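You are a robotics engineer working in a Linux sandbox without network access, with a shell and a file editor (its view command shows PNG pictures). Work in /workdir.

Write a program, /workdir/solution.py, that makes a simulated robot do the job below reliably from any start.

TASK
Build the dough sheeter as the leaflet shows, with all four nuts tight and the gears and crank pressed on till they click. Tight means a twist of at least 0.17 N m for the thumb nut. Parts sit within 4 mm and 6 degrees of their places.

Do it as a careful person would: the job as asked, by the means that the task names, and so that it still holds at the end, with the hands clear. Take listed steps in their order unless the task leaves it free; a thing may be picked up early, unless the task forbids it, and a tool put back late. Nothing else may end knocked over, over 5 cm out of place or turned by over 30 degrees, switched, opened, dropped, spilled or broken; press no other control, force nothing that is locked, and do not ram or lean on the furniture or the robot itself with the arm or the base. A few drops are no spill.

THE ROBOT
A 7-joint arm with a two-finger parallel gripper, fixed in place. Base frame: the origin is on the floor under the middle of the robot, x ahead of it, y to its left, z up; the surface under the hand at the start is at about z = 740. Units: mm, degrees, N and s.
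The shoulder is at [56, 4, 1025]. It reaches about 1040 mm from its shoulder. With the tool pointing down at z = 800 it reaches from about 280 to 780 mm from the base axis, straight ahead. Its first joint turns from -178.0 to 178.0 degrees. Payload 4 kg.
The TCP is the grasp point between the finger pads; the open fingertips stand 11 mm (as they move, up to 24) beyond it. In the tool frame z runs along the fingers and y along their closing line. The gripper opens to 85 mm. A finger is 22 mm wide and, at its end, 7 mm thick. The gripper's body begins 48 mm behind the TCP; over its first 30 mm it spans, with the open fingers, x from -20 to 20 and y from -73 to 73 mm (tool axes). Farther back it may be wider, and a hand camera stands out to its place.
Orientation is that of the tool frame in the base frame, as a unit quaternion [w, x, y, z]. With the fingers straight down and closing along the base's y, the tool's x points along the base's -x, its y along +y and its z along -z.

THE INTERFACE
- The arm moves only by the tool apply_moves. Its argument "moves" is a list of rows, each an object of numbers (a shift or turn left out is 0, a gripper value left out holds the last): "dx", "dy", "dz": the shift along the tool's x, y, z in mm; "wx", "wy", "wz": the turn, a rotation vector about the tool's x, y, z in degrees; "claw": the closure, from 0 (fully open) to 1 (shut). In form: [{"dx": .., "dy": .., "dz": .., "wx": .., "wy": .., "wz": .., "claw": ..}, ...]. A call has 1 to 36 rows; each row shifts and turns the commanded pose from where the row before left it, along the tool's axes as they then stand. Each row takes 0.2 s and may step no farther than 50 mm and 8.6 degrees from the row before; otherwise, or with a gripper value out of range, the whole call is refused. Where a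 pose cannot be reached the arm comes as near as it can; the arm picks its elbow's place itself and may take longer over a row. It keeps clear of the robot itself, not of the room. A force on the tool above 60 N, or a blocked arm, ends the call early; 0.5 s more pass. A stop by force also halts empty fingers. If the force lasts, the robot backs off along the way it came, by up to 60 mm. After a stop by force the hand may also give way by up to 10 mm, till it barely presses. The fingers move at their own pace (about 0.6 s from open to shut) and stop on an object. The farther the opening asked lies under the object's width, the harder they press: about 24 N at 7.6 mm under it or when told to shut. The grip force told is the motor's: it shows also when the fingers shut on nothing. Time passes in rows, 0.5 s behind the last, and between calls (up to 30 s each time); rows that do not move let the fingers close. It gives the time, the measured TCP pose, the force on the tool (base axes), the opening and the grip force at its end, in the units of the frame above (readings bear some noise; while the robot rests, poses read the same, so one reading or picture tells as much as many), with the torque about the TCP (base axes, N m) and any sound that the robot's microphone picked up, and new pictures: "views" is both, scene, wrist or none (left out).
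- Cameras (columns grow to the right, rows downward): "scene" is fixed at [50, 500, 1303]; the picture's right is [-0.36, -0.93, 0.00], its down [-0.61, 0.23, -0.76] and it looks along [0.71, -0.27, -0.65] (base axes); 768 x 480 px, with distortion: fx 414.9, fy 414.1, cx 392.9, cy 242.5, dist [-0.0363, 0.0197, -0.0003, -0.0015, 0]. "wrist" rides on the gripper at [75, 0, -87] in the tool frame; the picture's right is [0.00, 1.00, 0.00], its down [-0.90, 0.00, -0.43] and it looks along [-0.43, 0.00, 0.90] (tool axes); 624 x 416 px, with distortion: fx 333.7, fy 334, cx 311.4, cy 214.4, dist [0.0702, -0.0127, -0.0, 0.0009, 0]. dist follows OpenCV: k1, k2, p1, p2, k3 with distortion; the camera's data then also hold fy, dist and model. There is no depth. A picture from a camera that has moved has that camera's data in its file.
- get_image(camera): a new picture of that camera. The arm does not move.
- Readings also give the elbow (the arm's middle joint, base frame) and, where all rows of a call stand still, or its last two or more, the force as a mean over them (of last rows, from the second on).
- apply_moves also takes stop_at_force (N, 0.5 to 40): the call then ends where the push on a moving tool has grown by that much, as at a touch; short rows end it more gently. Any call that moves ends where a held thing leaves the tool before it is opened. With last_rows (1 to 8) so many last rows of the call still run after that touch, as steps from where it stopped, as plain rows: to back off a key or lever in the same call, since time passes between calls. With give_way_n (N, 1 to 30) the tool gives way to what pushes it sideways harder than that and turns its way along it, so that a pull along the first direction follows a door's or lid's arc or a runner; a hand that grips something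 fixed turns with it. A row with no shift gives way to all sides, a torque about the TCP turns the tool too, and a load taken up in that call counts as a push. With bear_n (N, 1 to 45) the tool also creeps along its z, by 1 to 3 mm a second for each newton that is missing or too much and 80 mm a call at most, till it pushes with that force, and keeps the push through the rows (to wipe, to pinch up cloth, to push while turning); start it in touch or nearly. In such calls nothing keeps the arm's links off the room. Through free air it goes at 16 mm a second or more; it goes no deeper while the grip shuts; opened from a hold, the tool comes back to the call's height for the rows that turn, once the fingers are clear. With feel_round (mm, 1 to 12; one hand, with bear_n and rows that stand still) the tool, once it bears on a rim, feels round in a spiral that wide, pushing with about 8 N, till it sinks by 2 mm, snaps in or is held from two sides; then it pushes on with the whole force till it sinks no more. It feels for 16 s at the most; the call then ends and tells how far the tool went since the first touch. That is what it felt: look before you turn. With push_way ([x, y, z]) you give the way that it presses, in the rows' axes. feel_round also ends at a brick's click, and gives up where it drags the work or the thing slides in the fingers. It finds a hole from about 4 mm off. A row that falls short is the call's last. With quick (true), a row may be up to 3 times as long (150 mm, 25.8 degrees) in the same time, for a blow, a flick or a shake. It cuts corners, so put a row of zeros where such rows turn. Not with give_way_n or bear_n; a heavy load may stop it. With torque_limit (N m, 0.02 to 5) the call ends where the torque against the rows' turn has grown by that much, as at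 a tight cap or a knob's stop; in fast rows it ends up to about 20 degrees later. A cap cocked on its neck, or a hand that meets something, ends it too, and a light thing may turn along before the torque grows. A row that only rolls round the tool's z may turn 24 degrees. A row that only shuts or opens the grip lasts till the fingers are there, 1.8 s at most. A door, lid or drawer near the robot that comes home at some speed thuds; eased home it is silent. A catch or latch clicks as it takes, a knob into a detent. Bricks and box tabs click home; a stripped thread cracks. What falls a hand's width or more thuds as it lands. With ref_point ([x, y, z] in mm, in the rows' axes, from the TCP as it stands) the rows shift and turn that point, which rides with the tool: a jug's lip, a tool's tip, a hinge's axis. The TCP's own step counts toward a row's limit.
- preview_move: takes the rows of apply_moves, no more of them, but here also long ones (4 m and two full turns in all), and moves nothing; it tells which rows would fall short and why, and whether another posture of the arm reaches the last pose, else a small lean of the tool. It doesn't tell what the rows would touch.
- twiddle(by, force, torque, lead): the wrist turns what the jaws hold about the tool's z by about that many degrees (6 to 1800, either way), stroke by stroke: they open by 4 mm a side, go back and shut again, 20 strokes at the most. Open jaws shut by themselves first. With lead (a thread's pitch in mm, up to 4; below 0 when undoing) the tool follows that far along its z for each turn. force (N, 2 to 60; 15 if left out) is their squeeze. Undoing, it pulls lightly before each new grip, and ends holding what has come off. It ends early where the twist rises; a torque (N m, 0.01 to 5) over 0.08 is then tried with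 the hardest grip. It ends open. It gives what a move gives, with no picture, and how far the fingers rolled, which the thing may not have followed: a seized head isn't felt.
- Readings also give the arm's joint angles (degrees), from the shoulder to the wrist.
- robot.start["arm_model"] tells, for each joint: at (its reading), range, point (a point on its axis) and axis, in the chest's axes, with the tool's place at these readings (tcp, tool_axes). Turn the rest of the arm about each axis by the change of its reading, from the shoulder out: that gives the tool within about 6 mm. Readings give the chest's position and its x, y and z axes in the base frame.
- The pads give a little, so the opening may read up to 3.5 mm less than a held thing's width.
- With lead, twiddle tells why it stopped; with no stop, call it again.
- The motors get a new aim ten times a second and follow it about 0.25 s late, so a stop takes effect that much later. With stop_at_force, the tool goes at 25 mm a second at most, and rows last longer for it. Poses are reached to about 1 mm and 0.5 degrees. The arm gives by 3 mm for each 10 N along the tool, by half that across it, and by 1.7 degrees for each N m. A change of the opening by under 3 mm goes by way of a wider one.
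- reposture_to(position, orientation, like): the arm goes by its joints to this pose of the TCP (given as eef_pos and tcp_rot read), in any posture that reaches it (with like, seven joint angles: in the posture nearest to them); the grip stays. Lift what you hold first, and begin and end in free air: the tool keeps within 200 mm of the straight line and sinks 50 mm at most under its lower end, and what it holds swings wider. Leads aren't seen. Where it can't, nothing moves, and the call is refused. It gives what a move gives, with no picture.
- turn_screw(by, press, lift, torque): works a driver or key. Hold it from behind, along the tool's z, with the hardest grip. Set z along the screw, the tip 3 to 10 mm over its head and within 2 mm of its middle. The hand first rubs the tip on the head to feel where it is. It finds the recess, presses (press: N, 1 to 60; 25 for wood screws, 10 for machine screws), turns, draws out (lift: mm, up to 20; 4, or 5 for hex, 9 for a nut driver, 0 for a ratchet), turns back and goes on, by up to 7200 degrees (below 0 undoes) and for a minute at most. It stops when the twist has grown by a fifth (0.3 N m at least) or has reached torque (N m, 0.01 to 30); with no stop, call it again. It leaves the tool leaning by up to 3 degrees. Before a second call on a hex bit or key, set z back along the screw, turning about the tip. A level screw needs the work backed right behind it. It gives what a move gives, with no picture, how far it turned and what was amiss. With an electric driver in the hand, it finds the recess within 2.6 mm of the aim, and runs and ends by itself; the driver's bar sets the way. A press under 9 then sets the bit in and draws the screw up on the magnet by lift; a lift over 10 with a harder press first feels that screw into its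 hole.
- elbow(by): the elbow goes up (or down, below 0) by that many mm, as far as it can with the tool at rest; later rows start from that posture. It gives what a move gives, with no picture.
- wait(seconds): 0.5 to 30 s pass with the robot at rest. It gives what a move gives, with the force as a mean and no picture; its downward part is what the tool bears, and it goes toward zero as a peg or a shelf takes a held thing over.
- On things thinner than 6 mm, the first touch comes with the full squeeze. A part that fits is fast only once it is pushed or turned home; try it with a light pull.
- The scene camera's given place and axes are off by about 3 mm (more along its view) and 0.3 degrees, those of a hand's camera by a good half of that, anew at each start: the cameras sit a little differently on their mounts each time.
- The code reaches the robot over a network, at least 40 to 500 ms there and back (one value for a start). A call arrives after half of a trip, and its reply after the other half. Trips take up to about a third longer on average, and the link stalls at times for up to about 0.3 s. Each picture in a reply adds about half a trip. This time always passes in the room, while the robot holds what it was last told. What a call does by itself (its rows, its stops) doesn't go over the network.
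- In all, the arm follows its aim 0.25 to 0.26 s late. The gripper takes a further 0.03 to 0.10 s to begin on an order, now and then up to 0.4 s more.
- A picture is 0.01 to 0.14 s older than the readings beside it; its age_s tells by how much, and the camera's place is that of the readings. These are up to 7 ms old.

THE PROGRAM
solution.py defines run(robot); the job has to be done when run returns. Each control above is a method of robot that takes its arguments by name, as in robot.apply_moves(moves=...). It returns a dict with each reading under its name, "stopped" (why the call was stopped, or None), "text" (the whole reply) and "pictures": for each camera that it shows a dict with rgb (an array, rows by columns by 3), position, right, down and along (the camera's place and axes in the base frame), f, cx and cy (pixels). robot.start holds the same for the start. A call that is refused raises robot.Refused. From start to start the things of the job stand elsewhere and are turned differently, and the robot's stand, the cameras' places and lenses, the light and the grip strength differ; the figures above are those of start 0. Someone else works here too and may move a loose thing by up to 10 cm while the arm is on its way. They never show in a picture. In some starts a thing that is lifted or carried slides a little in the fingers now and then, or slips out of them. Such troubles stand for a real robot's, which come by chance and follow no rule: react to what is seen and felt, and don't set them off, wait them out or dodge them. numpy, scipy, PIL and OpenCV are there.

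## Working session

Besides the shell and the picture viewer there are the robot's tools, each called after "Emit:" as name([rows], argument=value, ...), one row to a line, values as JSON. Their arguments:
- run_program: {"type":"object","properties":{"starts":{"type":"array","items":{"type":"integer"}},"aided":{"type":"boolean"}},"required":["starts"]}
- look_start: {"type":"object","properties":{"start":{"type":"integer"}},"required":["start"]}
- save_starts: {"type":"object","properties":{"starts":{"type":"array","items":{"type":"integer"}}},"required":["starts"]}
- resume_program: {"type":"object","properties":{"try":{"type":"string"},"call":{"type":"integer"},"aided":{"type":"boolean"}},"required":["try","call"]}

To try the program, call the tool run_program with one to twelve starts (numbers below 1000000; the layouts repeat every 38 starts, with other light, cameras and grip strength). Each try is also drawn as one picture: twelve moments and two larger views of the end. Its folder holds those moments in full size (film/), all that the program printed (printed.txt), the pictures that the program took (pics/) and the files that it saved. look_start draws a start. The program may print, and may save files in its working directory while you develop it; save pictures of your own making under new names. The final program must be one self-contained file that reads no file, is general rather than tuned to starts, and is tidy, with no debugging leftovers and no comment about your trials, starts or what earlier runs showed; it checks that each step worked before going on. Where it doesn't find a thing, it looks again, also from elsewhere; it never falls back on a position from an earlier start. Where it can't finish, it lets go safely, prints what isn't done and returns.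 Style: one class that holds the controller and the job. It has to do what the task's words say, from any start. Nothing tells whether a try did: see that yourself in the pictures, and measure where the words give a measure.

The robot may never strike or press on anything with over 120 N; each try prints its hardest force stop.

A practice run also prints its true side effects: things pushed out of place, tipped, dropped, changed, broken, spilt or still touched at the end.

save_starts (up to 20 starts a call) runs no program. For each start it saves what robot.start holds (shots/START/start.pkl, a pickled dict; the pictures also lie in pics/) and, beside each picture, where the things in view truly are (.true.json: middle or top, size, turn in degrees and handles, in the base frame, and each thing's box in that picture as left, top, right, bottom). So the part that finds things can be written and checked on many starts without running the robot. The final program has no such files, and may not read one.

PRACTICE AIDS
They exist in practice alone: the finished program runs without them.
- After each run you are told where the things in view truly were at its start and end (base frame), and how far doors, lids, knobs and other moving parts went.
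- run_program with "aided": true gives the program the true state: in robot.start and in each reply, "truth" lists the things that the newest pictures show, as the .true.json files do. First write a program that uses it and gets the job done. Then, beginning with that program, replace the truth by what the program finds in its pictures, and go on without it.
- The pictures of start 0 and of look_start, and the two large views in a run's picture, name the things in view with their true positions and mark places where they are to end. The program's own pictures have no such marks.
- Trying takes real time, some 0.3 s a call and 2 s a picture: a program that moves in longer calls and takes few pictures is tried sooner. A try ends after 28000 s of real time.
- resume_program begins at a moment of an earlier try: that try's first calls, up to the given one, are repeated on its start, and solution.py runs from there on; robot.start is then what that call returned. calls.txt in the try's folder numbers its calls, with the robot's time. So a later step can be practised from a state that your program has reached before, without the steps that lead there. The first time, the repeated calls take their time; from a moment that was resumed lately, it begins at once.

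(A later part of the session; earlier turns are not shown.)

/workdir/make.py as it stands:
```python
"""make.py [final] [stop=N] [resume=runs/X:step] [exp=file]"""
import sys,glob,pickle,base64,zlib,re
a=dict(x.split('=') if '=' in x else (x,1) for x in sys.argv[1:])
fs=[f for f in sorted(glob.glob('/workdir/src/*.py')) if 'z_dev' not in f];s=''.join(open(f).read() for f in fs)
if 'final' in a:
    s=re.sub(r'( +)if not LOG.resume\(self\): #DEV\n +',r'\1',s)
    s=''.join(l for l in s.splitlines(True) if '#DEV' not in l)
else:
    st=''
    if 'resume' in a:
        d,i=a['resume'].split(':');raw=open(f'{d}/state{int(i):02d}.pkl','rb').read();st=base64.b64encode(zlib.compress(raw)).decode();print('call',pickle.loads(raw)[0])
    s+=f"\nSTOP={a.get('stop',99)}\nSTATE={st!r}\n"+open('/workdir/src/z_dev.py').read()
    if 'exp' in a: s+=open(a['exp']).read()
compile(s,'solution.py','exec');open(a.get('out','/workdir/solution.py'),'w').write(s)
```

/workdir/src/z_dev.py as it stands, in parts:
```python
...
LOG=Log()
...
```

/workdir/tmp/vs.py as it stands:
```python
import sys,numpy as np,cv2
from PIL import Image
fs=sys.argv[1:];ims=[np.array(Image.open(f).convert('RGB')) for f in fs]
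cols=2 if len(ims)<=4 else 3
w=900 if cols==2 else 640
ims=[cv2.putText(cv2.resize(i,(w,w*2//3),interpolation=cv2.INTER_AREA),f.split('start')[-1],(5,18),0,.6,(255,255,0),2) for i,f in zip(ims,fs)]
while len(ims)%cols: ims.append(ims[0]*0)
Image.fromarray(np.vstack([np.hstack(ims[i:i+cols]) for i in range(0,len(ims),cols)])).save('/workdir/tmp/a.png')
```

```bash
cd /workdir && grep -v "mv 1   \|mv 1 w85" runs/013_start8/log.txt | cut -c1-230 | sed 's/ M \[[^]]*\]//' | awk 'NR<=400' | grep -v "mv [0-9]* w85\|grasp\|again" | head -170
```

```text
[125 255s 318r] STEP 4 white roller
[128 264s 330r]    mv 5 w56  [ 460.4 -279.   816.9] e [ 0.3  1.4 -0.3] 0.4 F [0.3, -0.5, 0.1] w 56.2 q [18, 97, -16, 46, -41] 
[133 270s 335r]    mv 8  stop=10 [ 460.2 -280.2  778.7] e [ 0.1  0.2 -0.5] 0.2 F [0.8, 0.2, 0.8] w 56.2 q [16, 98, -18, 41, -40] 
[134 271s 337r]    mv 1 w0  [ 459.7 -280.   778.8] e [-0.4  0.4 -0.4] 0.1 F [-0.8, -1.0, 0.4] w 39.9 q [17, 98, -17, 41, -40] 
[135 272s 339r]    mv 4   [ 460.5 -279.1  824.4] e [0.4 1.3 0.2] 0.1 F [-1.0, 0.5, -4.1] w 39.9 q [18, 96, -16, 47, -42] 
[136 278s 349r]    mv 26   [424.6  46.  848.4] e [-1.3 -0.3 -0.5] 0.4 F [0.3, 0.0, -3.2] w 39.9 q [15, 118, -10, 38, -92] 
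[137 278s 352r] in hand [-0.14 -0.16 -0.15] [ 0.03 -0.13 -0.01] found 0.58 of 87
[137 278s 352r] base [ 0.24 -0.02] 0.13 found 0.59 of 221
[137 278s 352r] host bronze bearing [0. 0. 0.] [0. 0. 0.] found 0.00 of 0
[138 280s 354r]    mv 3   [424.7  46.4 835.7] e [-1.3  0.2 -0.1] 0.3 F [0.3, -0.1, -2.7] w 39.9 q [15, 119, -11, 36, -91] 
[140 283s 358r]    mv 7  stop=4 [426.1  45.9 826.4] e [ 0.1 -0.3  0.6] 0.2 F [-0.1, 0.1, -2.2] w 39.9 q [14, 119, -12, 35, -91] 
[140 283s 358r] entered False -6.35523444504264
[141 284s 360r]    mv 3  stop=10 [426.6  46.4 815.1] e [ 0.6  0.2 -0. ] 0.2 F [-0.4, -0.7, -3.0] w 39.9 q [13, 119, -11, 33, -91] 
[142 286s 364r]    mv 5  stop=5 [426.3  46.4 811.6] e [0.3 0.2 3.8] 0.2 F [-0.4, -0.5, -3.3] w 39.9 q [12, 120, -12, 32, -91] stopped in row 5: FORCE; 
[142 286s 364r] seated 0.844761191638603 [-0.29  0.27  0.84]
[143 287s 365r]    mv 1 w47  [426.5  46.4 811.8] e [0.2 0.  0.2] 0.0 F [-0.4, 0.2, 0.5] w 47.5 q [12, 120, -12, 32, -91] 
[144 289s 368r]    mv 7   [427.1  46.2 907.4] e [ 0.4 -0.3  0.8] 0.0 F [-0.9, 0.6, 0.0] w 47.9 q [16, 113, -7, 49, -95] 
[146 290s 371r] base [0.12 0.07] -0.11 found 0.69 of 790
[146 290s 371r] check white roller [-0.83  0.48  0.58] [ 0.01 -0.46 -0.2 ] found 0.79 of 132
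[146 290s 371r] STEP 5 gap block
[149 299s 383r]    mv 6 w42  [253.3 236.2 814. ] e [-1.1 -0.8 -1.4] 0.5 F [-0.4, 0.6, -0.7] w 41.9 q [-8, 130, 9, 26, -40] 
[154 304s 388r]    mv 5  stop=10 [255.3 238.  793.9] e [0.9 1.  0.5] 0.4 F [0.4, -0.6, 0.7] w 41.9 q [-7, 131, 10, 22, -41] 
[155 305s 389r]    mv 1 w0  [255.2 237.9 793.9] e [0.8 0.9 0.5] 0.4 F [0.1, 1.4, 0.3] w 26.0 q [-7, 131, 10, 22, -41] 
[156 306s 391r]    mv 4   [256.2 237.4 838.6] e [1.8 0.4 0.2] 0.4 F [0.4, -0.5, -0.5] w 26.0 q [-10, 128, 7, 31, -38] 
[157 311s 401r]    mv 21   [435.3 127.4 946.6] e [ 0.  -0.3  0.1] 0.2 F [0.5, 0.5, 0.4] w 26.0 q [2, 104, 0, 58, -24] 
[158 311s 402r] in hand [0.14 0.3  0.15] [-0.13 -0.41  0.13] found 0.72 of 170
[158 311s 402r] base [ 0.24 -0.58] 0.14 found 0.64 of 611
[158 311s 402r] host cheek [0.18 0.01 0.  ] [-0.02 -0.02 -0.23] found 0.70 of 66
[159 313s 406r]    mv 3   [435.9 127.2 935.7] e [ 0.8 -0.   2. ] 0.0 F [0.5, -1.4, -0.2] w 26.0 q [2, 106, 0, 55, -24] 
[164 318s 419r]    mv 7  stop=4 [435.2 126.5 927.7] e [ 0.1 -0.7  4. ] 0.2 F [-1.1, 0.9, -1.0] w 26.0 q [2, 106, 0, 54, -24] stopped in row 7: FORCE; 
[164 318s 419r] entered True -2.9678589952630006
[165 340s 487r]    mv 3  bear=8 feel=3 [433.8 128.6 852.7] e [ -1.4   2.1 -75. ] 1.3 F [-1.6, -3.2, 6.8] w 26.0 q [1, 113, 0, 40, -24] the tool went since the first touch: [-1.4, 2.1, -0.1]
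[165 340s 487r] felt -77.96743441450552
[166 341s 492r]    mv 3  stop=5 [434.2 128.7 852.7] e [0.4 0.1 3. ] 0.6 F [-1.3, -1.4, 0.8] w 26.0 q [2, 112, 0, 41, -24] stopped in row 3: FORCE; 
[166 341s 492r] seated 0.03441207806329696 [-1.23 -1.09  0.04]
[167 342s 494r]    mv 1 w33  [434.4 130.2 852.4] e [ 0.2  1.5 -0.3] 0.0 F [0.2, 0.8, -0.1] w 32.5 q [2, 112, 0, 41, -24] 
[168 344s 496r]    mv 7   [433.8 130.1 948.3] e [-0.1  0.6  0.6] 0.2 F [-0.2, -0.2, 0.5] w 32.5 q [2, 104, 0, 58, -24] 
[170 345s 499r] base [-0.49  0.72] 0.42 found 0.61 of 791
[170 345s 499r] check gap block [0.35 0.86 1.18] [ 0.01 -1.22 -0.74] found 0.59 of 90
[170 345s 499r] STEP 6 gap block
[173 353s 508r]    mv 6 w42  [511.2 525.9 815.3] e [ 0.1  2.2 -0.1] 0.3 F [-0.3, 0.0, 0.2] w 42.6 q [8, 36, -7, 77, -88] 
[178 358s 513r]    mv 5  stop=10 [510.4 523.4 793.9] e [-0.7 -0.3  0.5] 0.4 F [-0.2, -0.6, 0.1] w 42.4 q [7, 38, -7, 75, -87] 
[179 360s 516r]    mv 1 w0  [510.4 523.4 793.9] e [-0.7 -0.3  0.5] 0.5 F [-0.4, 0.5, 0.1] w 26.3 q [7, 38, -7, 75, -87] 
[180 361s 519r]    mv 4   [511.5 523.4 839.9] e [ 0.4 -0.3  1.5] 0.4 F [0.8, 1.3, 0.0] w 26.3 q [8, 34, -7, 81, -87] 
[181 368s 531r]    mv 30   [418.2 -35.2 946.4] e [-0.4  0.2 -0.1] 0.5 F [-0.6, 0.2, 0.3] w 26.3 q [5, 110, -1, 57, 2] 
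[182 368s 533r] in hand [-0.44  0.67  0.85] [ 0.13 -0.42  0.37] found 0.75 of 168
[182 368s 533r] base [-0.13 -0.21] -0.36 found 0.55 of 655
[182 368s 533r] host cheek [0.33 0.27 0.  ] [-0.01 -0.02 -0.09] found 0.76 of 66
[183 370s 535r]    mv 3   [419.1 -34.7 934.5] e [0.5 0.6 0.2] 0.5 F [0.0, -0.2, -1.0] w 26.3 q [5, 111, -1, 54, 2] 
[188 375s 542r]    mv 7  stop=4 [418.4 -35.4 924.4] e [-0.2 -0.1  0.1] 0.5 F [-0.9, -0.4, -1.0] w 26.3 q [5, 113, -1, 51, 2] 
[188 375s 542r] entered False -6.934340905217255
[189 378s 549r]    mv 14  stop=10 [418.7 -35.1 858.5] e [0.1 0.2 0.2] 0.5 F [-1.4, -1.5, 0.3] w 26.3 q [4, 118, -2, 39, 3] 
[190 380s 555r]    mv 6  stop=5 [418.6 -35.3 853. ] e [ 0.  -0.   2.9] 0.5 F [-0.8, 0.3, 0.4] w 26.3 q [4, 119, -2, 38, 3] stopped in row 6: FORCE; 
[190 380s 555r] seated -0.3342809835395965 [ 0.15  0.03 -0.33]
[191 382s 556r]    mv 1 w33  [418.6 -35.3 853. ] e [0. 0. 0.] 0.0 F [0.7, 1.3, 0.3] w 32.2 q [4, 119, -2, 38, 3] 
[192 384s 558r]    mv 7   [418.8 -33.7 948.1] e [0.2 0.7 0.1] 0.1 F [-0.5, 0.1, 0.4] w 32.2 q [5, 110, -1, 56, 2] 
[194 385s 561r] base [ 0.11 -0.1 ] 0.08 found 0.60 of 840
[194 385s 561r] check gap block [ 0.39  0.31 -0.03] [-0.07 -0.94  1.66] found 0.73 of 89
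[194 385s 561r] STEP 7 steel roller
[197 393s 570r]    mv 5 w56  [ 530.6 -278.9  815.7] e [-1.3  0.4 -1.5] 0.2 F [0.3, 0.0, 0.9] w 56.3 q [-11, 82, 10, 52, 113] 
[202 398s 576r]    mv 8  stop=10 [ 532.3 -279.2  778.6] e [ 0.4  0.1 -0.6] 0.5 F [0.3, 0.0, -0.1] w 56.3 q [-11, 84, 11, 48, 113] 
[203 399s 577r]    mv 1 w0  [ 531.8 -279.1  778.6] e [-0.1  0.2 -0.6] 0.2 F [-1.1, -0.5, 0.1] w 39.5 q [-11, 84, 11, 48, 113] 
[204 401s 580r]    mv 4   [ 532.  -279.5  824.2] e [ 0.1 -0.2  0. ] 0.5 F [0.1, 0.8, -3.7] w 39.5 q [-12, 82, 10, 53, 113] 
[205 406s 587r]    mv 25   [423.9  46.  891.3] e [-2.1  0.  -0.4] 0.3 F [-0.7, 0.3, -3.9] w 39.5 q [-17, 114, 9, 46, 69] 
[206 406s 589r] in hand [-0.11  0.46 -0.44] [-0.08 -0.05 -0.02] found 0.66 of 88
[206 406s 589r] base [-0.15  0.18] 0.06 found 0.53 of 287
[206 406s 589r] host gap block [-0.9   0.43 -0.  ] [-0.    0.    0.05] found 0.57 of 47
[207 408s 591r]    mv 3   [424.7  47.6 878.3] e [-1.3  0.5  0. ] 0.4 F [-0.4, -0.2, -4.8] w 39.5 q [-17, 116, 9, 43, 68] 
[212 413s 599r]    mv 7  stop=4 [426.2  47.2 868.2] e [ 0.2  0.1 -0.1] 0.3 F [1.2, -1.2, -4.1] w 39.5 q [-17, 116, 10, 42, 68] 
[212 413s 599r] entered False -7.076056808843891
[213 414s 601r]    mv 2  stop=10 [426.2  47.3 858.5] e [0.2 0.2 0.1] 0.3 F [-1.2, -0.9, -4.9] w 39.5 q [-16, 116, 10, 40, 68] 
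[214 416s 604r]    mv 6  stop=5 [426.2  47.  854.4] e [ 0.2 -0.2  4.3] 0.1 F [0.5, -0.7, -3.4] w 39.5 q [-16, 117, 11, 39, 67] stopped in row 5: FORCE; 
[214 416s 604r] seated 1.1256912217828388 [0.14 0.27 1.13]
[215 417s 607r]    mv 1 w47  [426.3  47.  854.6] e [0.1 0.  0.2] 0.0 F [0.4, -0.7, 0.3] w 47.1 q [-16, 117, 11, 39, 67] 
[216 419s 609r]    mv 7   [425.8  45.6 948.4] e [-0.1 -1.4 -1. ] 0.2 F [-0.2, 0.4, -0.1] w 47.1 q [-19, 109, 6, 56, 72] 
[218 420s 611r] base [ 0.05 -0.1 ] 0.00 found 0.64 of 803
[218 420s 611r] check steel roller [-0.22  0.05  0.47] [ 0.    0.65 -0.18] found 0.73 of 144
[218 420s 611r] STEP 8 top bearing
[221 428s 623r]    mv 6 w42  [514.4 435.  808.4] e [ 0.5 -0.6  1. ] 0.2 F [0.8, 0.9, 0.9] w 42.6 q [5, 61, -5, 63, -64] 
[223 431s 625r]    mv 5  stop=10 [512.9 436.4 786.8] e [-1.   0.8 -0.6] 0.1 F [0.4, -0.6, -0.8] w 42.6 q [5, 62, -5, 61, -64] 
[224 432s 627r]    mv 1 w0  [513.  436.4 787.2] e [-0.9  0.8 -0.2] 0.1 F [0.0, 0.1, -0.8] w 26.0 q [5, 62, -5, 61, -64] 
[225 434s 630r]    mv 4   [514.  437.1 833.3] e [0.1 1.5 0.9] 0.2 F [0.8, 0.1, -0.5] w 26.0 q [5, 60, -5, 66, -65] 
[226 440s 639r]    mv 24   [432.4 128.1 939.8] e [ 0.2  0.6 -0. ] 0.2 F [-1.0, 0.1, -0.5] w 26.0 q [3, 105, -1, 56, -23] 
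[227 440s 641r] in hand [-0.37  0.66  0.54] [-0.17 -0.96 -0.17] found 0.70 of 130
[227 440s 641r] base [-0.05  0.1 ] 0.13 found 0.57 of 589
[227 440s 641r] host cheek [-0.13 -0.09  0.  ] [-0.01 -0.02  0.03] found 0.72 of 58
[228 441s 643r]    mv 3   [432.1 129.1 927.2] e [-0.   0.7 -0.2] 0.4 F [0.5, -0.1, 0.5] w 26.0 q [3, 107, -1, 53, -23] 
[233 446s 654r]    mv 7  stop=4 [431.7 128.7 918.8] e [-0.4  0.3  1.4] 0.3 F [0.7, 0.0, -0.6] w 26.0 q [2, 108, -1, 51, -23] 
[233 446s 654r] entered False -5.587970466864711
[234 448s 659r]    mv 5  stop=10 [432.6 128.9 894.1] e [0.5 0.5 1.1] 0.5 F [-1.7, -2.0, -0.5] w 26.0 q [2, 110, -1, 47, -23] 
[235 450s 666r]    mv 6  stop=5 [432.1 129.  889.6] e [-0.   0.6  4.3] 0.4 F [0.4, -1.3, 1.4] w 26.0 q [2, 111, -1, 46, -23] stopped in row 6: FORCE; 
[235 450s 666r] seated 0.21062012554222725 [-0.56 -0.26  0.21]
[236 451s 669r]    mv 1 w33  [431.3 129.6 889.6] e [-0.8  0.6  0. ] 0.0 F [0.4, -0.4, 0.6] w 32.6 q [2, 111, -1, 46, -23] 
[237 453s 671r]    mv 7   [430.7 128.1 984.4] e [-0.4 -0.6 -0.2] 0.2 F [0.6, 0.3, -0.8] w 32.6 q [2, 102, -1, 63, -23] 
[239 454s 674r] base [0.04 0.29] 0.02 found 0.61 of 899
[239 454s 674r] check top bearing [-0.5   0.31  0.28] [ 0.53  0.3  -0.07] found 0.87 of 107
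[239 454s 674r] STEP 9 top bearing
[242 462s 682r]    mv 6 w42  [254.2 396.6 806.5] e [-0.9 -0.3 -0.9] 0.4 F [0.5, 0.3, -0.2] w 42.9 q [-5, 106, 5, 38, -79] 
[247 467s 688r]    mv 4  stop=10 [255.9 397.  786.9] e [ 0.8  0.1 -0.5] 0.4 F [0.2, -0.7, -0.1] w 42.9 q [-5, 107, 5, 35, -79] 
[248 468s 690r]    mv 1 w0  [255.9 397.1 787.3] e [ 0.8  0.2 -0.1] 0.4 F [-0.8, 0.6, 0.1] w 26.0 q [-5, 107, 5, 35, -79] 
[249 470s 692r]    mv 4   [256.  396.  832.8] e [ 0.9 -0.9  0.4] 0.6 F [0.1, -0.4, -1.6] w 26.0 q [-5, 105, 4, 42, -78] 
[250 476s 704r]    mv 28   [418.3 -37.9 938.1] e [-1.1 -2.3 -1.8] 0.7 F [0.2, 0.8, -0.6] w 26.0 q [8, 111, -3, 55, 4] 
[251 476s 706r] in hand [-0.18  0.7   0.52] [-0.12 -1.04  0.21] found 0.73 of 130
[251 476s 706r] base [ 0.07 -0.46] -0.36 found 0.55 of 635
[251 476s 706r] host cheek [0.31 0.47 0.  ] [-0.01 -0.01 -0.22] found 0.74 of 59
[252 478s 708r]    mv 3   [419.8 -35.2 926.7] e [ 0.4  0.5 -0.7] 0.1 F [-0.4, 0.0, -0.2] w 26.0 q [8, 114, -3, 51, 3] 
[255 481s 713r]    mv 7  stop=4 [419.1 -35.6 917.3] e [-0.3  0.1 -0.1] 0.1 F [0.4, -0.7, -1.2] w 26.0 q [8, 114, -3, 49, 4] 
[255 481s 713r] entered False -7.1201725175472745
[256 483s 719r]    mv 5  stop=10 [419.  -35.8 893.8] e [-0.4 -0.1 -0.7] 0.1 F [-0.6, 0.5, 0.5] w 26.0 q [7, 116, -4, 45, 4] 
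[257 485s 726r]    mv 5  stop=5 [419.  -35.6 889.5] e [-0.4  0.1  2.3] 0.1 F [0.2, -0.5, 1.1] w 26.0 q [7, 117, -4, 44, 4] stopped in row 5: FORCE; 
[257 485s 726r] seated 0.0797832932570893 [-0.02 -0.5   0.08]
[258 486s 729r]    mv 1 w33  [419.  -35.7 889.5] e [ 0.  -0.1  0. ] 0.0 F [-0.5, 0.4, -0.3] w 32.5 q [7, 117, -4, 44, 4] 
[259 488s 730r]    mv 7   [417.9 -36.1 984.7] e [ 0.2 -0.2  0.2] 0.1 F [1.1, -0.1, 0.0] w 32.5 q [8, 107, -2, 62, 2] 
[261 489s 733r] base [-0.32  0.11] 0.11 found 0.62 of 971
[261 489s 733r] check top bearing [0.17 0.24 0.45] [ 0.29 -0.46 -0.39] found 0.88 of 110
[261 489s 733r] STEP 10 cap bar
[264 497s 742r]    mv 6 w34  [502.4 327.  788.5] e [-0.2  0.8  0. ] 0.2 F [0.3, 0.1, 0.4] w 34.0 q [0, 83, 0, 49, -40] 
[265 499s 744r]    mv 5  stop=10 [502.7 326.3 766.3] e [ 0.1  0.1 -0.7] 0.2 F [0.7, -0.5, 0.2] w 34.0 q [0, 84, 0, 46, -40] 
[266 500s 745r]    mv 1 w0  [502.9 326.2 766.7] e [ 0.3 -0.  -0.3] 0.2 F [1.0, -0.7, 0.5] w 17.9 q [0, 84, 0, 46, -40] 
[267 502s 747r]    mv 4   [503.9 327.  812.3] e [1.3 0.8 0.3] 0.1 F [-0.3, 0.0, -0.3] w 17.9 q [0, 82, 0, 52, -40] 
[268 506s 753r]    mv 18   [433.9 127.4 945.7] e [ 0.4 -0.1  0.4] 0.3 F [-0.8, -0.6, -0.3] w 17.9 q [2, 104, -1, 58, -24] 
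[269 506s 755r] in hand [-0.57  0.43  0.85] [-0.49  0.08 -0.15] found 0.71 of 99
[269 506s 755r] base [-0.05  0.12] 0.21 found 0.65 of 519
[269 506s 755r] host base [0.38 0.13 0.  ] [ 0.    0.02 -0.37] found 0.70 of 190
[270 508s 757r]    mv 3   [435.  127.4 932.8] e [ 0.6 -0.1 -0.4] 0.2 F [0.3, -0.1, -0.5] w 17.9 q [2, 106, -2, 55, -23] 
[275 513s 764r]    mv 7  stop=4 [433.5 127.4 923. ] e [-0.9 -0.1 -0.2] 0.1 F [0.0, 0.1, -0.5] w 17.9 q [2, 107, -2, 53, -23] 
[275 513s 764r] entered False -7.186521898547621
[276 514s 767r]    mv 3  stop=10 [433.6 127.5 910.5] e [-0.8  0.   1.1] 0.2 F [0.9, 0.4, -1.3] w 17.9 q [1, 108, -2, 51, -22] 
[277 516s 769r]    mv 7  stop=5 [433.7 127.5 903.8] e [-0.7  0.   3.7] 0.1 F [-1.4, 0.3, -0.6] w 17.9 q [1, 109, -2, 50, -22] stopped in row 6: FORCE; 
[277 516s 769r] seated -0.38817535331062747 [ 0.04 -0.67 -0.39]
[278 517s 770r]    mv 1 w25  [433.9 127.5 903.8] e [0.2 0.  0. ] 0.4 F [0.5, -1.0, 0.1] w 25.3 q [2, 108, -1, 50, -23] 
[279 519s 772r]    mv 7   [434.6 126.4 998.7] e [ 0.8 -0.1 -0.1] 0.3 F [0.4, 0.5, 1.1] w 25.3 q [2, 98, -1, 67, -23] 
[281 520s 775r] base [0.19 0.11] -0.07 found 0.63 of 935
[281 520s 775r] check cap bar [-0.05 -0.33  0.42] [ 0.84  0.35 -0.02] found 0.69 of 106
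[281 520s 775r] STEP 11 cap bar
[284 529s 786r]    mv 6 w34  [699.1 276.1 788.2] e [-1.5  1.3 -0.3] 0.5 F [0.8, 0.1, 0.4] w 33.7 q [-16, 35, 15, 77, 71] 
[289 534s 791r]    mv 5  stop=10 [700.2 274.5 766.3] e [-0.4 -0.3 -0.7] 0.3 F [-0.4, 0.7, -0.1] w 33.7 q [-16, 37, 15, 73, 71] 
[290 535s 792r]    mv 1 w0  [700.2 274.5 766.5] e [-0.4 -0.3 -0.5] 0.4 F [-0.3, 0.3, 0.7] w 18.2 q [-16, 37, 15, 73, 71] 
[291 536s 794r]    mv 4   [699.9 273.5 812.2] e [-0.7 -1.3  0.2] 0.4 F [-0.3, 1.0, -0.3] w 18.2 q [-16, 35, 15, 78, 72] 
[292 542s 801r]    mv 26   [417.7 -37.5 943.4] e [-0.5 -2.  -1.7] 0.4 F [-0.2, -0.5, -0.6] w 18.2 q [5, 111, -2, 55, 3] 
[293 542s 803r] in hand [-0.07  0.72  0.33] [-0.14  0.6  -0.34] found 0.77 of 99
[293 542s 803r] base [ 0.   -0.16] -0.21 found 0.53 of 562
[293 542s 803r] host base [ 0.14  0.13 -0.  ] [-0.01  0.01 -0.16] found 0.50 of 186
[294 544s 806r]    mv 3   [417.4 -34.4 931.6] e [-0.7  0.6 -0.9] 0.3 F [-0.3, -0.2, -1.1] w 18.2 q [5, 112, -2, 53, 2] 
[299 549s 812r]    mv 7  stop=4 [418.1 -35.6 921.8] e [ 0.  -0.6 -0.7] 0.3 F [0.7, 0.6, -1.4] w 18.2 q [5, 113, -2, 52, 2] 
[299 549s 812r] entered False -7.656737605988834
[300 551s 814r]    mv 3  stop=10 [417.1 -35.7 908.5] e [-1.  -0.7 -0.6] 0.3 F [0.3, 0.1, 0.0] w 18.2 q [5, 114, -2, 49, 2] 
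[301 552s 817r]    mv 6  stop=5 [417.7 -36.  904.1] e [-0.4 -1.   3. ] 0.2 F [-0.7, 0.0, 0.5] w 18.2 q [5, 114, -2, 48, 2] stopped in row 5: FORCE; 
[301 552s 817r] seated 0.6428404377126117 [ 1.02 -0.33  0.64]
[302 553s 819r]    mv 1 w25  [417.8 -36.1 904.1] e [ 0.1 -0.1  0. ] 0.0 F [0.3, 1.0, -0.7] w 25.2 q [5, 114, -2, 48, 2] 
[303 555s 820r]    mv 7   [418.  -34.2 998. ] e [-0.5  1.6 -1.1] 0.1 F [0.6, 1.0, -0.4] w 25.2 q [5, 104, -1, 66, 1] 
[305 556s 823r] base [ 0.11 -0.31] 0.05 found 0.58 of 985
[305 556s 823r] check cap bar [ 0.27 -0.31 -0.59] [1.95 0.7  0.05] found 0.78 of 107
[305 556s 823r] STEP 12 thumb nut
[308 567s 835r]    mv 6 w40  [355.4 323.6 787.6] e [-0.1  0.2 -1.9] 0.4 F [-0.8, 0.0, -0.7] w 40.3 q [-12, 107, 14, 36, -15] 
[313 572s 841r]    mv 5  stop=10 [356.2 322.5 767.6] e [ 0.7 -0.9 -0.4] 0.6 F [-0.5, -0.3, 0.1] w 40.6 q [-11, 108, 15, 32, -16] 
[314 572s 842r]    mv 1 w0  [356.1 322.5 767.6] e [ 0.6 -0.9 -0.4] 0.6 F [-0.3, 0.1, 0.8] w 22.9 q [-11, 108, 15, 32, -16] 
[315 574s 845r]    mv 4   [355.8 323.7 813.5] e [0.3 0.3 0.5] 0.6 F [-0.3, -0.1, -0.7] w 22.9 q [-13, 106, 13, 39, -14] 
[316 578s 850r]    mv 18   [402.3 130.9 946.6] e [-1.1  0.8  0.3] 0.6 F [0.2, 0.7, 0.4] w 22.9 q [-8, 110, 4, 56, 1] 
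[317 578s 852r] in hand [-0.77  0.42  1.55] [-0.43  2.93  0.02] found 0.48 of 42
[317 578s 852r] base [0.35 0.48] 0.23 found 0.62 of 875
[317 578s 852r] host base [ 0.61 -0.03 -0.  ] [-0.07  0.   -0.28] found 0.59 of 215
[318 580s 855r]    mv 3   [405.4 132.1 935. ] e [0.6 0.9 0.2] 0.6 F [0.5, -0.1, 0.4] w 22.7 q [-8, 108, 3, 57, 1] 
[323 586s 865r]    mv 7  stop=4 [404.3 131.1 926.4] e [-0.5 -0.1  1.6] 0.5 F [-0.1, 0.1, 0.5] w 22.7 q [-8, 108, 4, 56, 0] stopped in row 7: FORCE; 
[323 586s 865r] entered True -5.375347804263886
[324 603s 914r]    mv 3  bear=8 feel=3 [404.1 131.2 925.7] e [-0.2  0.1 -0.7] 2.2 F [0.8, 2.1, 6.5] w 22.7 q [-8, 109, 4, 56, -2] the tool went since the first touch: [-0.2, 0.0, -0.7]
[324 603s 914r] felt -6.08590398774614
[325 604s 920r]    mv 5  stop=5 [404.1 131.2 925.7] e [ 0.  -0.   6.9] 0.2 F [2.7, 1.6, 0.3] w 22.7 q [-8, 109, 4, 56, -2] stopped in row 4: FORCE; 
[325 604s 920r] seated 3.9142553360313603 [-0.62  0.2   3.92]
[326 670s 1053r] twiddle 0.7798709058883612 time: 670.0 | eef_pos: [403.7, 131.2, 922.6] | tcp_rot: [-0.018, 0.232, 0.972, -0.015] | force: [0.4, 0.3, -0.9] | mean force: [-0.24, 0.01, 0.32] | moment: [-0.05, -0.01, 0.0] | gripper
```

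```bash
cd /workdir && sed -n '/^\[326/,$p' runs/013_start8/log.txt | grep -v "mv 1   \|mv 1 w85" | sed 's/| tcp_rot.*gripper_width/ w/; s/| joint angles.*joints allow[^|]*//; s/| chest.*//' | cut -c1-420 | head -40; cd runs/013_start8; ls v*; python3 ../../tmp/vs.py v137* v317* v330* v3[6-9]*hand.jpg
```

```text
[326 670s 1053r] twiddle 0.7798709058883612 time: 670.0 | eef_pos: [403.7, 131.2, 922.6]  w: 34.2 | finger_force: 0.0 | joint angles: [74.2, 46.7, 91.2, 110.9, -46.0, 78.0, -175.3] | elbow: [155.3, 297.0, 1307.9] 
[327 671s 1056r]    mv 1 w31  [403.7 131.2 922.6] e [0. 0. 0.] 0.0 F [-0.1, -1.0, 0.3] M [0.01, 0.0, -0.01] w 31.7 q [91, 111, -46, 78, -175] 
[328 673s 1057r]    mv 7   [ 408.   133.  1017.3] e [ 0.3 -0.2 -0.2] 0.0 F [0.3, 0.8, 0.4] M [-0.03, -0.01, 0.01] w 31.7 q [105, 99, -43, 96, -175] 
[330 675s 1060r] base [-0.29  0.13] -0.16 found 0.63 of 1034
[330 675s 1060r] check thumb nut [-0.28 -0.37 -0.55] [ 0.81 -0.27 -0.04] found 0.36 of 49
[330 675s 1060r] STEP 13 thumb nut
[332 689s 1074r]    mv 46 w85  [233.6 294.9 863.4] e [-0.3 -0.   0.4] 0.3 F [-0.3, 0.3, -0.1] M [0.0, -0.01, -0.03] w 84.8 q [40, 122, -23, 42, 26] 
[333 689s 1075r] again thumb nut [-0.78 -0.01] -0.00 found 0.66 0.66 of 52
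[333 689s 1075r] grasp thumb nut [ 59.59 342.12  52.8   -0.    -0.     0.47] opening 40.4 [-0.   0.  19.5]
[334 691s 1076r]    mv 6 w40  [233.  294.  790.5] e [-0.1 -0.9  1. ] 0.2 F [-0.5, 0.4, -0.9] M [-0.01, 0.0, 0.01] w 41.2 q [30, 126, -34, 29, 35] 
[339 696s 1081r]    mv 5  stop=10 [233.7 294.8 768.6] e [ 0.6 -0.1  0.6] 0.2 F [0.3, -0.2, -0.7] M [0.01, 0.03, 0.03] w 41.2 q [27, 127, -39, 26, 40] 
[340 697s 1083r]    mv 1 w0  [233.2 294.8 768.3] e [ 0.1 -0.1  0.3] 0.2 F [-0.1, -0.3, 0.8] M [0.04, -0.01, -0.01] w 22.5 q [28, 127, -39, 26, 40] 
[341 698s 1086r]    mv 4   [231.7 294.6 813.7] e [-1.4 -0.3  0.7] 0.2 F [0.2, 0.3, 0.3] M [0.02, 0.02, -0.04] w 22.5 q [35, 126, -31, 33, 32] 
[342 703s 1095r]    mv 20   [462.1 124.1 947.1] e [-1.2 -1.1 -0. ] 0.1 F [0.5, -0.5, 0.8] M [-0.03, 0.03, 0.02] w 22.5 q [54, 101, -24, 64, 32] 
[343 703s 1097r] in hand [-1.36  0.26  1.44] [-0.23  2.24  0.01] found 0.54 of 36
[343 703s 1097r] base [-0.08 -0.17] -0.17 found 0.52 of 780
[343 703s 1097r] host base [ 1.38 -0.02  0.  ] [-0.01 -0.01 -0.09] found 0.53 of 216
[344 705s 1100r]    mv 3   [463.7 124.5 937.2] e [-1.3 -0.8  0.4] 0.2 F [0.1, 0.2, 0.1] M [0.02, 0.0, -0.03] w 22.5 q [55, 100, -26, 66, 34] 
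[349 710s 1112r]    mv 7  stop=4 [464.2 125.1 927.2] e [-0.8 -0.2  0.4] 0.4 F [-3.5, -1.7, 1.2] M [-0.03, 0.0, 0.0] w 22.5 q [54, 101, -27, 65, 34] stopped in row 7: FORCE; 
[349 710s 1112r] entered True -6.389673797939334
[350 727s 1160r]    mv 3  bear=8 feel=3 [463.8 125.1 926.6] e [-0.4  0.  -0.6] 2.1 F [3.5, 1.5, 7.4] M [-0.01, 0.04, -0.04] w 22.5 q [52, 101, -26, 63, 31] the tool went since the first touch: [-0.2, -0.1, -0.5]
[350 727s 1160r] felt -6.998946232566373
[351 728s 1163r]    mv 5  stop=5 [463.8 125.1 926.7] e [ 0.  -0.   6.1] 0.6 F [-1.2, -0.3, 0.4] M [0.01, 0.03, 0.0] w 22.5 q [52, 101, -26, 63, 30] stopped in row 3: FORCE; 
[351 728s 1163r] seated 3.097355107212604 [ 0.85 -0.37  3.12]
[352 791s 1292r] twiddle 1.252312801719727 time: 791.1 | eef_pos: [463.8, 125.0, 924.9]  w: 34.6 | finger_force: 0.1 | joint angles: [62.2, 40.4, 74.4, 101.8, -40.5, 72.0, -175.2] | elbow: [199.2, 239.7, 1340.5] 
[353 792s 1293r]    mv 1 w31  [463.8 125.  924.9] e [0. 0. 0.] 0.0 F [-0.3, -0.7, -0.3] M [-0.01, 0.0, 0.03] w 31.4 q [74, 102, -40, 72, -175] 
[354 794s 1295r]    mv 7   [ 466.4  125.3 1020.1] e [ 0.6 -0.3  0.2] 0.0 F [0.4, 0.1, -0.4] M [-0.01, 0.01, 0.01] w 31.9 q [88, 91, -39, 89, -176] 
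[356 796s 1298r] base [-0.86 -1.06] -0.07 found 0.32 of 1085
[356 796s 1298r] base [-1.47 -1.56] 0.15 found 0.41 of 1078
[356 796s 1298r] check thumb nut [-0.2  -0.3   0.18] [ 0.25 -0.29  0.06] found 0.04 of 53
[356 796s 1298r] STEP 14 thumb nut
[358 809s 1310r]    mv 42 w85  [651.3 382.3 861. ] e [-0.7  0.3 -2. ] 0.2 F [-0.4, -0.4, -0.1] M [-0.01, -0.01, -0.01] w 85.2 q [26, 24, -24, 90, 3] 
[359 809s 1312r] again thumb nut [-0.36 -0.78] 0.02 found 0.56 0.56 of 52
[359 809s 1312r] grasp thumb nut [ 32.8  704.4   52.8   -0.    -0.    -2.77] opening 40.4 [-0.   0.  19.5]
[360 811s 1314r]    mv 6 w40  [651.  382.4 788.4] e [-1.   0.9 -1.1] 0.3 F [-0.4, -0.6, -0.3] M [0.0, -0.03, -0.01] w 40.2 q [27, 31, -26, 80, 5] 
[363 814s 1318r]    mv 5  stop=10 [651.8 381.4 767.2] e [-0.2 -0.1 -0.8] 0.2 F [0.1, 0.4, 0.2] M [0.02, 0.01, -0.02] w 40.2 q [27, 34, -26, 77, 6] 
[364 816s 1320r]    mv 1 w0  [651.9 381.2 767.1] e [-0.1 -0.3 -0.9] 0.2 F [-0.8, -0.5, 0.3] M [-0.03, 0.01, -0.04] w 22.8 q [27, 34, -26, 77, 6] 
[365 817s 1322r]    mv 4   [653.5 381.1 812.6] e [ 1.5 -0.4 -0.4] 0.2 F [0.0, 0.6, 0.2] M [0.01, 0.0, 0.01] w 22.8 q [27, 30, -25, 82, 5] 
[366 822s 1333r]    mv 25   [386.5 -35.7 946.4] e [-0.3 -0.5 -1. ] 0.1 F [0.5, -0.2, -0.3] M [0.0, -0.02, -0.01] w 22.8 q [46, 117, -10, 55, 14] 
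[367 822s 1335r] in hand [-1.27  0.33  1.27] [-0.56  1.94  0.02] found 0.50 of 41
v127_04_take.jpg
v137_04_hand.jpg
v146_04_check.jpg
v148_05_take.jpg
v158_05_hand.jpg
v170_05_check.jpg
v172_06_take.jpg
v182_06_hand.jpg
v194_06_check.jpg
v196_07_take.jpg
v206_07_hand.jpg
v218_07_check.jpg
v220_08_take.jpg
v227_08_hand.jpg
v239_08_check.jpg
v241_09_take.jpg
v251_09_hand.jpg
v261_09_check.jpg
v263_10_take.jpg
v269_10_hand.jpg
v281_10_check.jpg
v283_11_take.jpg
v293_11_hand.jpg
v305_11_check.jpg
v307_12_take.jpg
v317_12_hand.jpg
v330_12_check.jpg
v333_13_take.jpg
v343_13_hand.jpg
v356_13_check.jpg
v359_14_take.jpg
v367_14_hand.jpg
```

View /workdir/tmp/a.png

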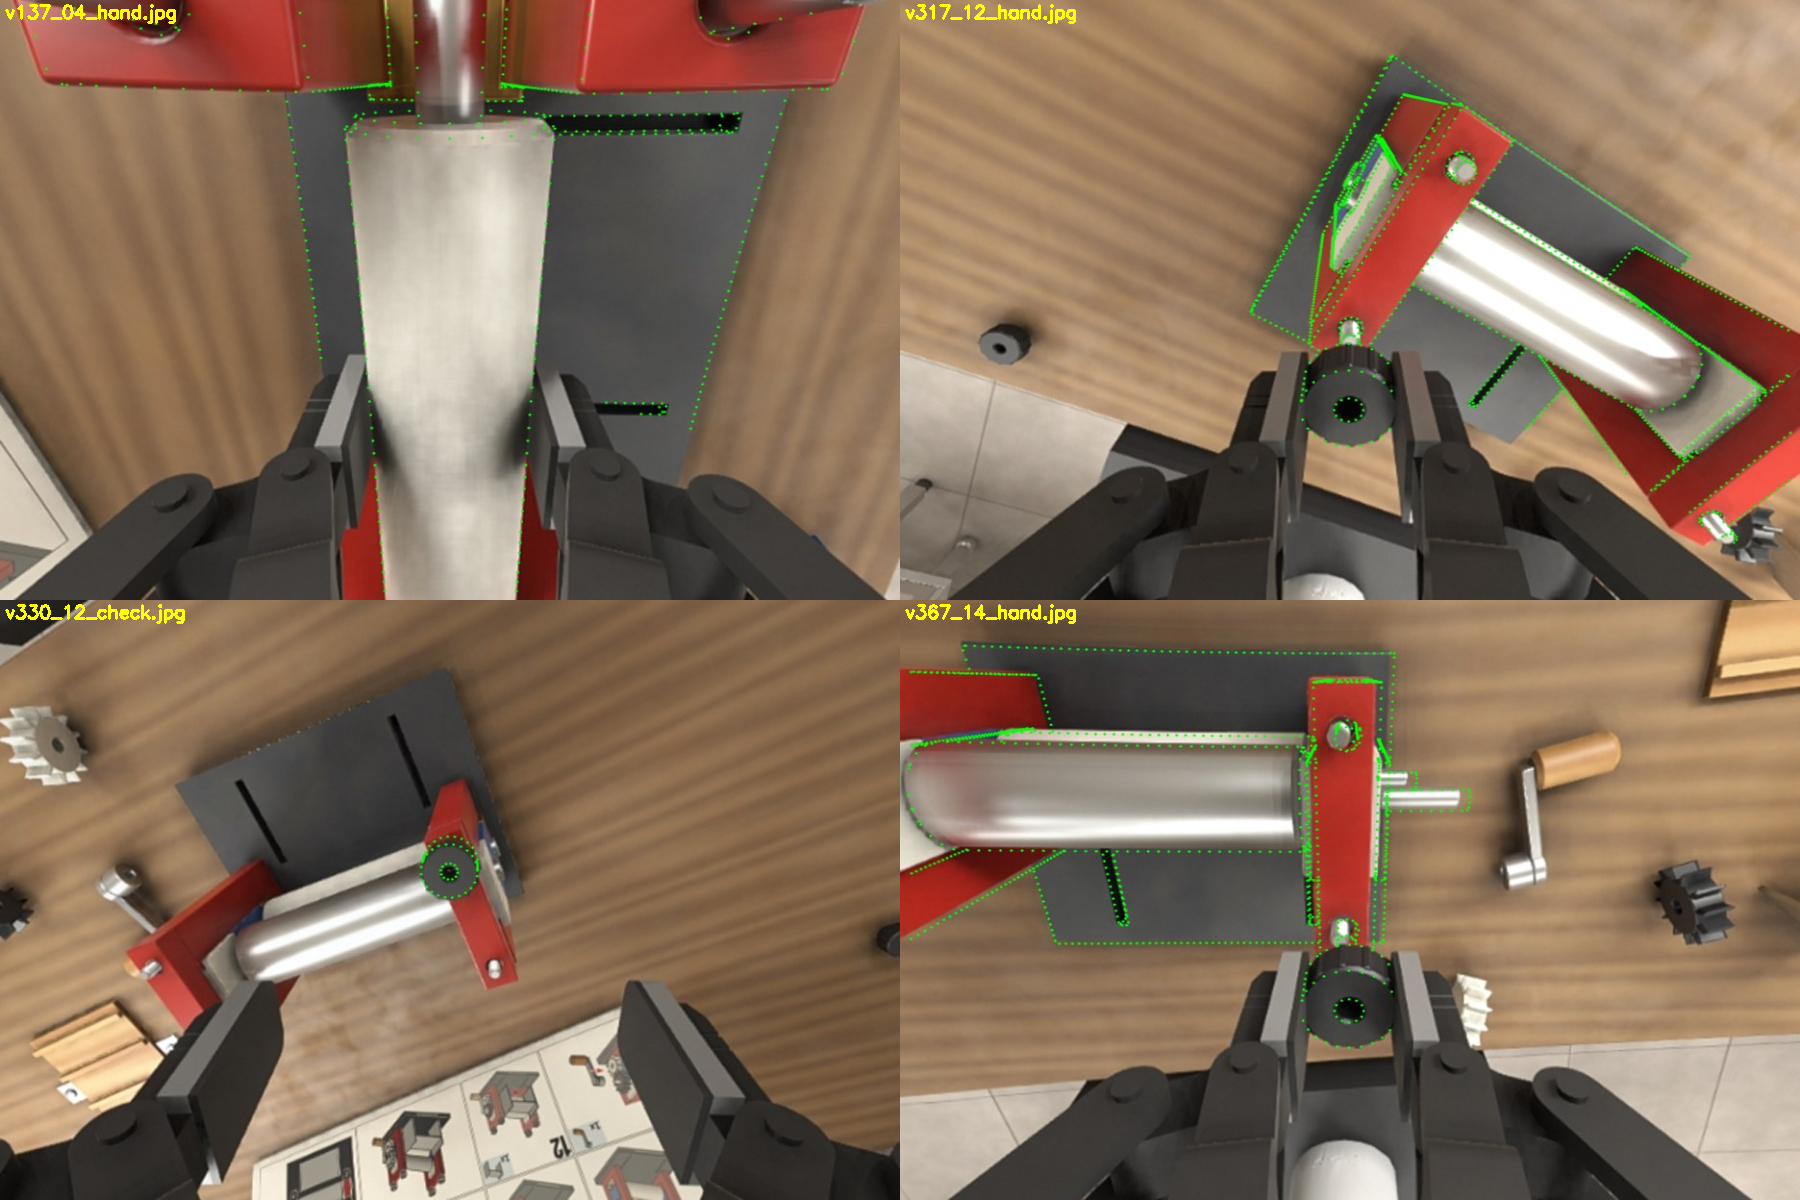

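```bash
cd /workdir && grep twiddle runs/013_start8/log.txt | cut -c300-1200; cd runs/013_start8; python3 ../../tmp/vs.py v343* v356*; tail -20 printed.txt | cut -c1-300; ls film
```

```text
10.9, -46.0, 78.0, -175.3] | elbow: [155.3, 297.0, 1307.9] | chest position: [-0.1, -0.1, 1024.7] | chest axes: [[1.0, 0.0, 0.0], [0.0, 1.0, 0.0], [0.0, 0.0, 1.0]] | fingers rolled: 950.0 | strokes: 6
8, -40.5, 72.0, -175.2] | elbow: [199.2, 239.7, 1340.5] | chest position: [-0.1, -0.1, 1024.7] | chest axes: [[1.0, 0.0, 0.0], [0.0, 1.0, 0.0], [0.0, 0.0, 1.0]] | fingers rolled: 940.0 | strokes: 6
ck (most recent call last):
  File "solution.py", line 1286, in run
    else: me.run()
          ~~~~~~^^
  File "solution.py", line 1229, in run
    self.build(step)
    ~~~~~~~~~~^^^^^^
  File "solution.py", line 1214, in build
    self.mount(step)
    ~~~~~~~~~~^^^^^^
  File "solution.py", line 1174, in mount
    seat = self.locate_seat(step, view)
  File "solution.py", line 1153, in locate_seat
    raise RuntimeError('the base is not where it was')
RuntimeError: the base is not where it was

step 14 real 1335 14:the base is not where it was
00_0s.png
01_32s.png
02_73s.png
03_110s.png
04_148s.png
05_197s.png
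06_249s.png
07_313s.png
08_399s.png
09_476s.png
10_603s.png
11_823s.png
```

View /workdir/tmp/a.png

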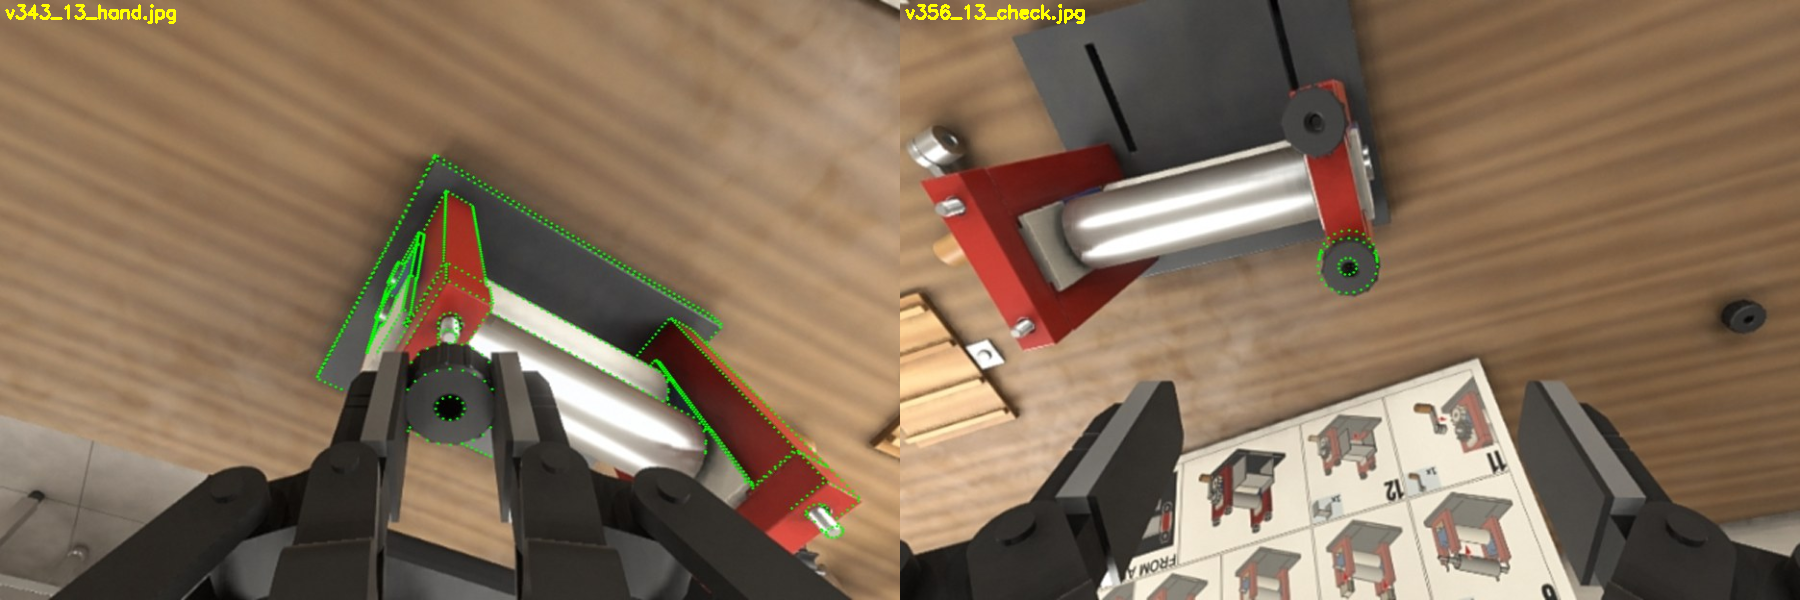

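```bash
cd /workdir && cat > tmp/e1.py <<'E'
def truth(me,name):
    r=me.robot.get_image(camera='scene');return [(t['centre'],t.get('turn') or t.get('yaw')) for t in r.get('truth',[]) if name in t['name'] and t['centre'][2]>790]
def experiment(me):
    r=me.robot.get_image(camera='scene');LOG([t for t in r.get('truth',[]) if 'nut' in t['name']])
    for i in range(5):
        me.reply=me.robot.twiddle(by=720,force=15,torque=0.25,lead=1)
        LOG(me.reply['text'],{k:v for k,v in me.reply.items() if k not in('text','pictures','truth')} if i==0 else '',truth(me,'nut'))
        if me.reply['stopped']: break
E
python3 make.py resume=runs/013_start8:12 exp=tmp/e1.py; sed -n '320,327p' runs/013_start8/calls.txt; head -3 runs/013_start8/calls.txt
```

```text
call 305
320 581.7 s apply_moves
321 582.5 s apply_moves
322 583.3 s apply_moves
323 585.5 s apply_moves
324 602.7 s apply_moves
325 604.1 s apply_moves
326 670.0 s twiddle
327 671.4 s apply_moves
1 14.0 s reposture_to
2 15.2 s apply_moves
3 15.2 s get_image
```

Emit:
resume_program(try="013_start8", call=323, aided=true)

```text
start 8: the program ran to its end; ended at 578 s after 3 calls; force stops 0; side effects: none; picture: runs/014_start8/film.png
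truly, at the start (base frame, mm): sheeter base middle [397.0, 49.0, 821.0], turned -95.0 degrees; slotted cheek middle [567.0, 114.0, 800.0], turned -83.0 degrees; cap bar middle [700.0, 275.0, 748.0], turned 9.0 degrees; low bronze bearing middle [319.0, 433.0, 750.0], turned 126.0 degrees; gap block middle [510.0, 524.0, 761.0], turned -131.0 degrees; top bearing middle [255.0, 397.0, 757.0], turned 79.0 degrees; slotted cheek middle [529.0, 247.0, 800.0], turned -76.0 degrees; cap bar middle [503.0, 327.0, 748.0], turned -94.0 degrees; low bronze bearing middle [378.0, 247.0, 750.0], turned -175.0 degrees; gap block middle [254.0, 237.0, 761.0], turned 110.0 degrees; top bearing middle [514.0, 436.0, 757.0], turned -113.0 degrees; white roller middle [460.0, -288.0, 766.0], turned -180.0 degrees; steel roller middle [532.0, -295.0, 766.0], turned 180.0 degrees; feed bridge middle [337.0, -353.0, 785.0], turned -42.0 degrees; thumb nut middle [652.0, 382.0, 748.0], turned 105.0 degrees; thumb nut middle [359.0, 494.0, 748.0], turned 5.0 degrees
truly, at the end (base frame, mm): sheeter base middle [397.0, 49.0, 821.0], turned -95.0 degrees; slotted cheek middle [433.0, 128.0, 817.0], turned -95.0 degrees; cap bar middle [700.0, 275.0, 748.0], turned 9.0 degrees; low bronze bearing middle [418.0, -36.0, 789.0], turned 85.0 degrees; gap block middle [419.0, -37.0, 883.0], turned -99.0 degrees; top bearing middle [255.0, 397.0, 757.0], turned 79.0 degrees; slotted cheek middle [418.0, -36.0, 817.0], turned 85.0 degrees; cap bar middle [503.0, 327.0, 748.0], turned -94.0 degrees; low bronze bearing middle [433.0, 128.0, 789.0], turned 85.0 degrees; gap block middle [433.0, 128.0, 820.0], turned 86.0 degrees; top bearing middle [514.0, 436.0, 757.0], turned -113.0 degrees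; white roller middle [425.0, 39.0, 799.0], turned 175.0 degrees; feed bridge middle [337.0, -353.0, 785.0], turned -42.0 degrees; thumb nut middle [652.0, 382.0, 748.0], turned 105.0 degrees; thumb nut middle [359.0, 494.0, 748.0], turned 5.0 degrees; thumb nut middle [233.0, 295.0, 748.0], turned 38.0 degrees
step -1 real 414
```

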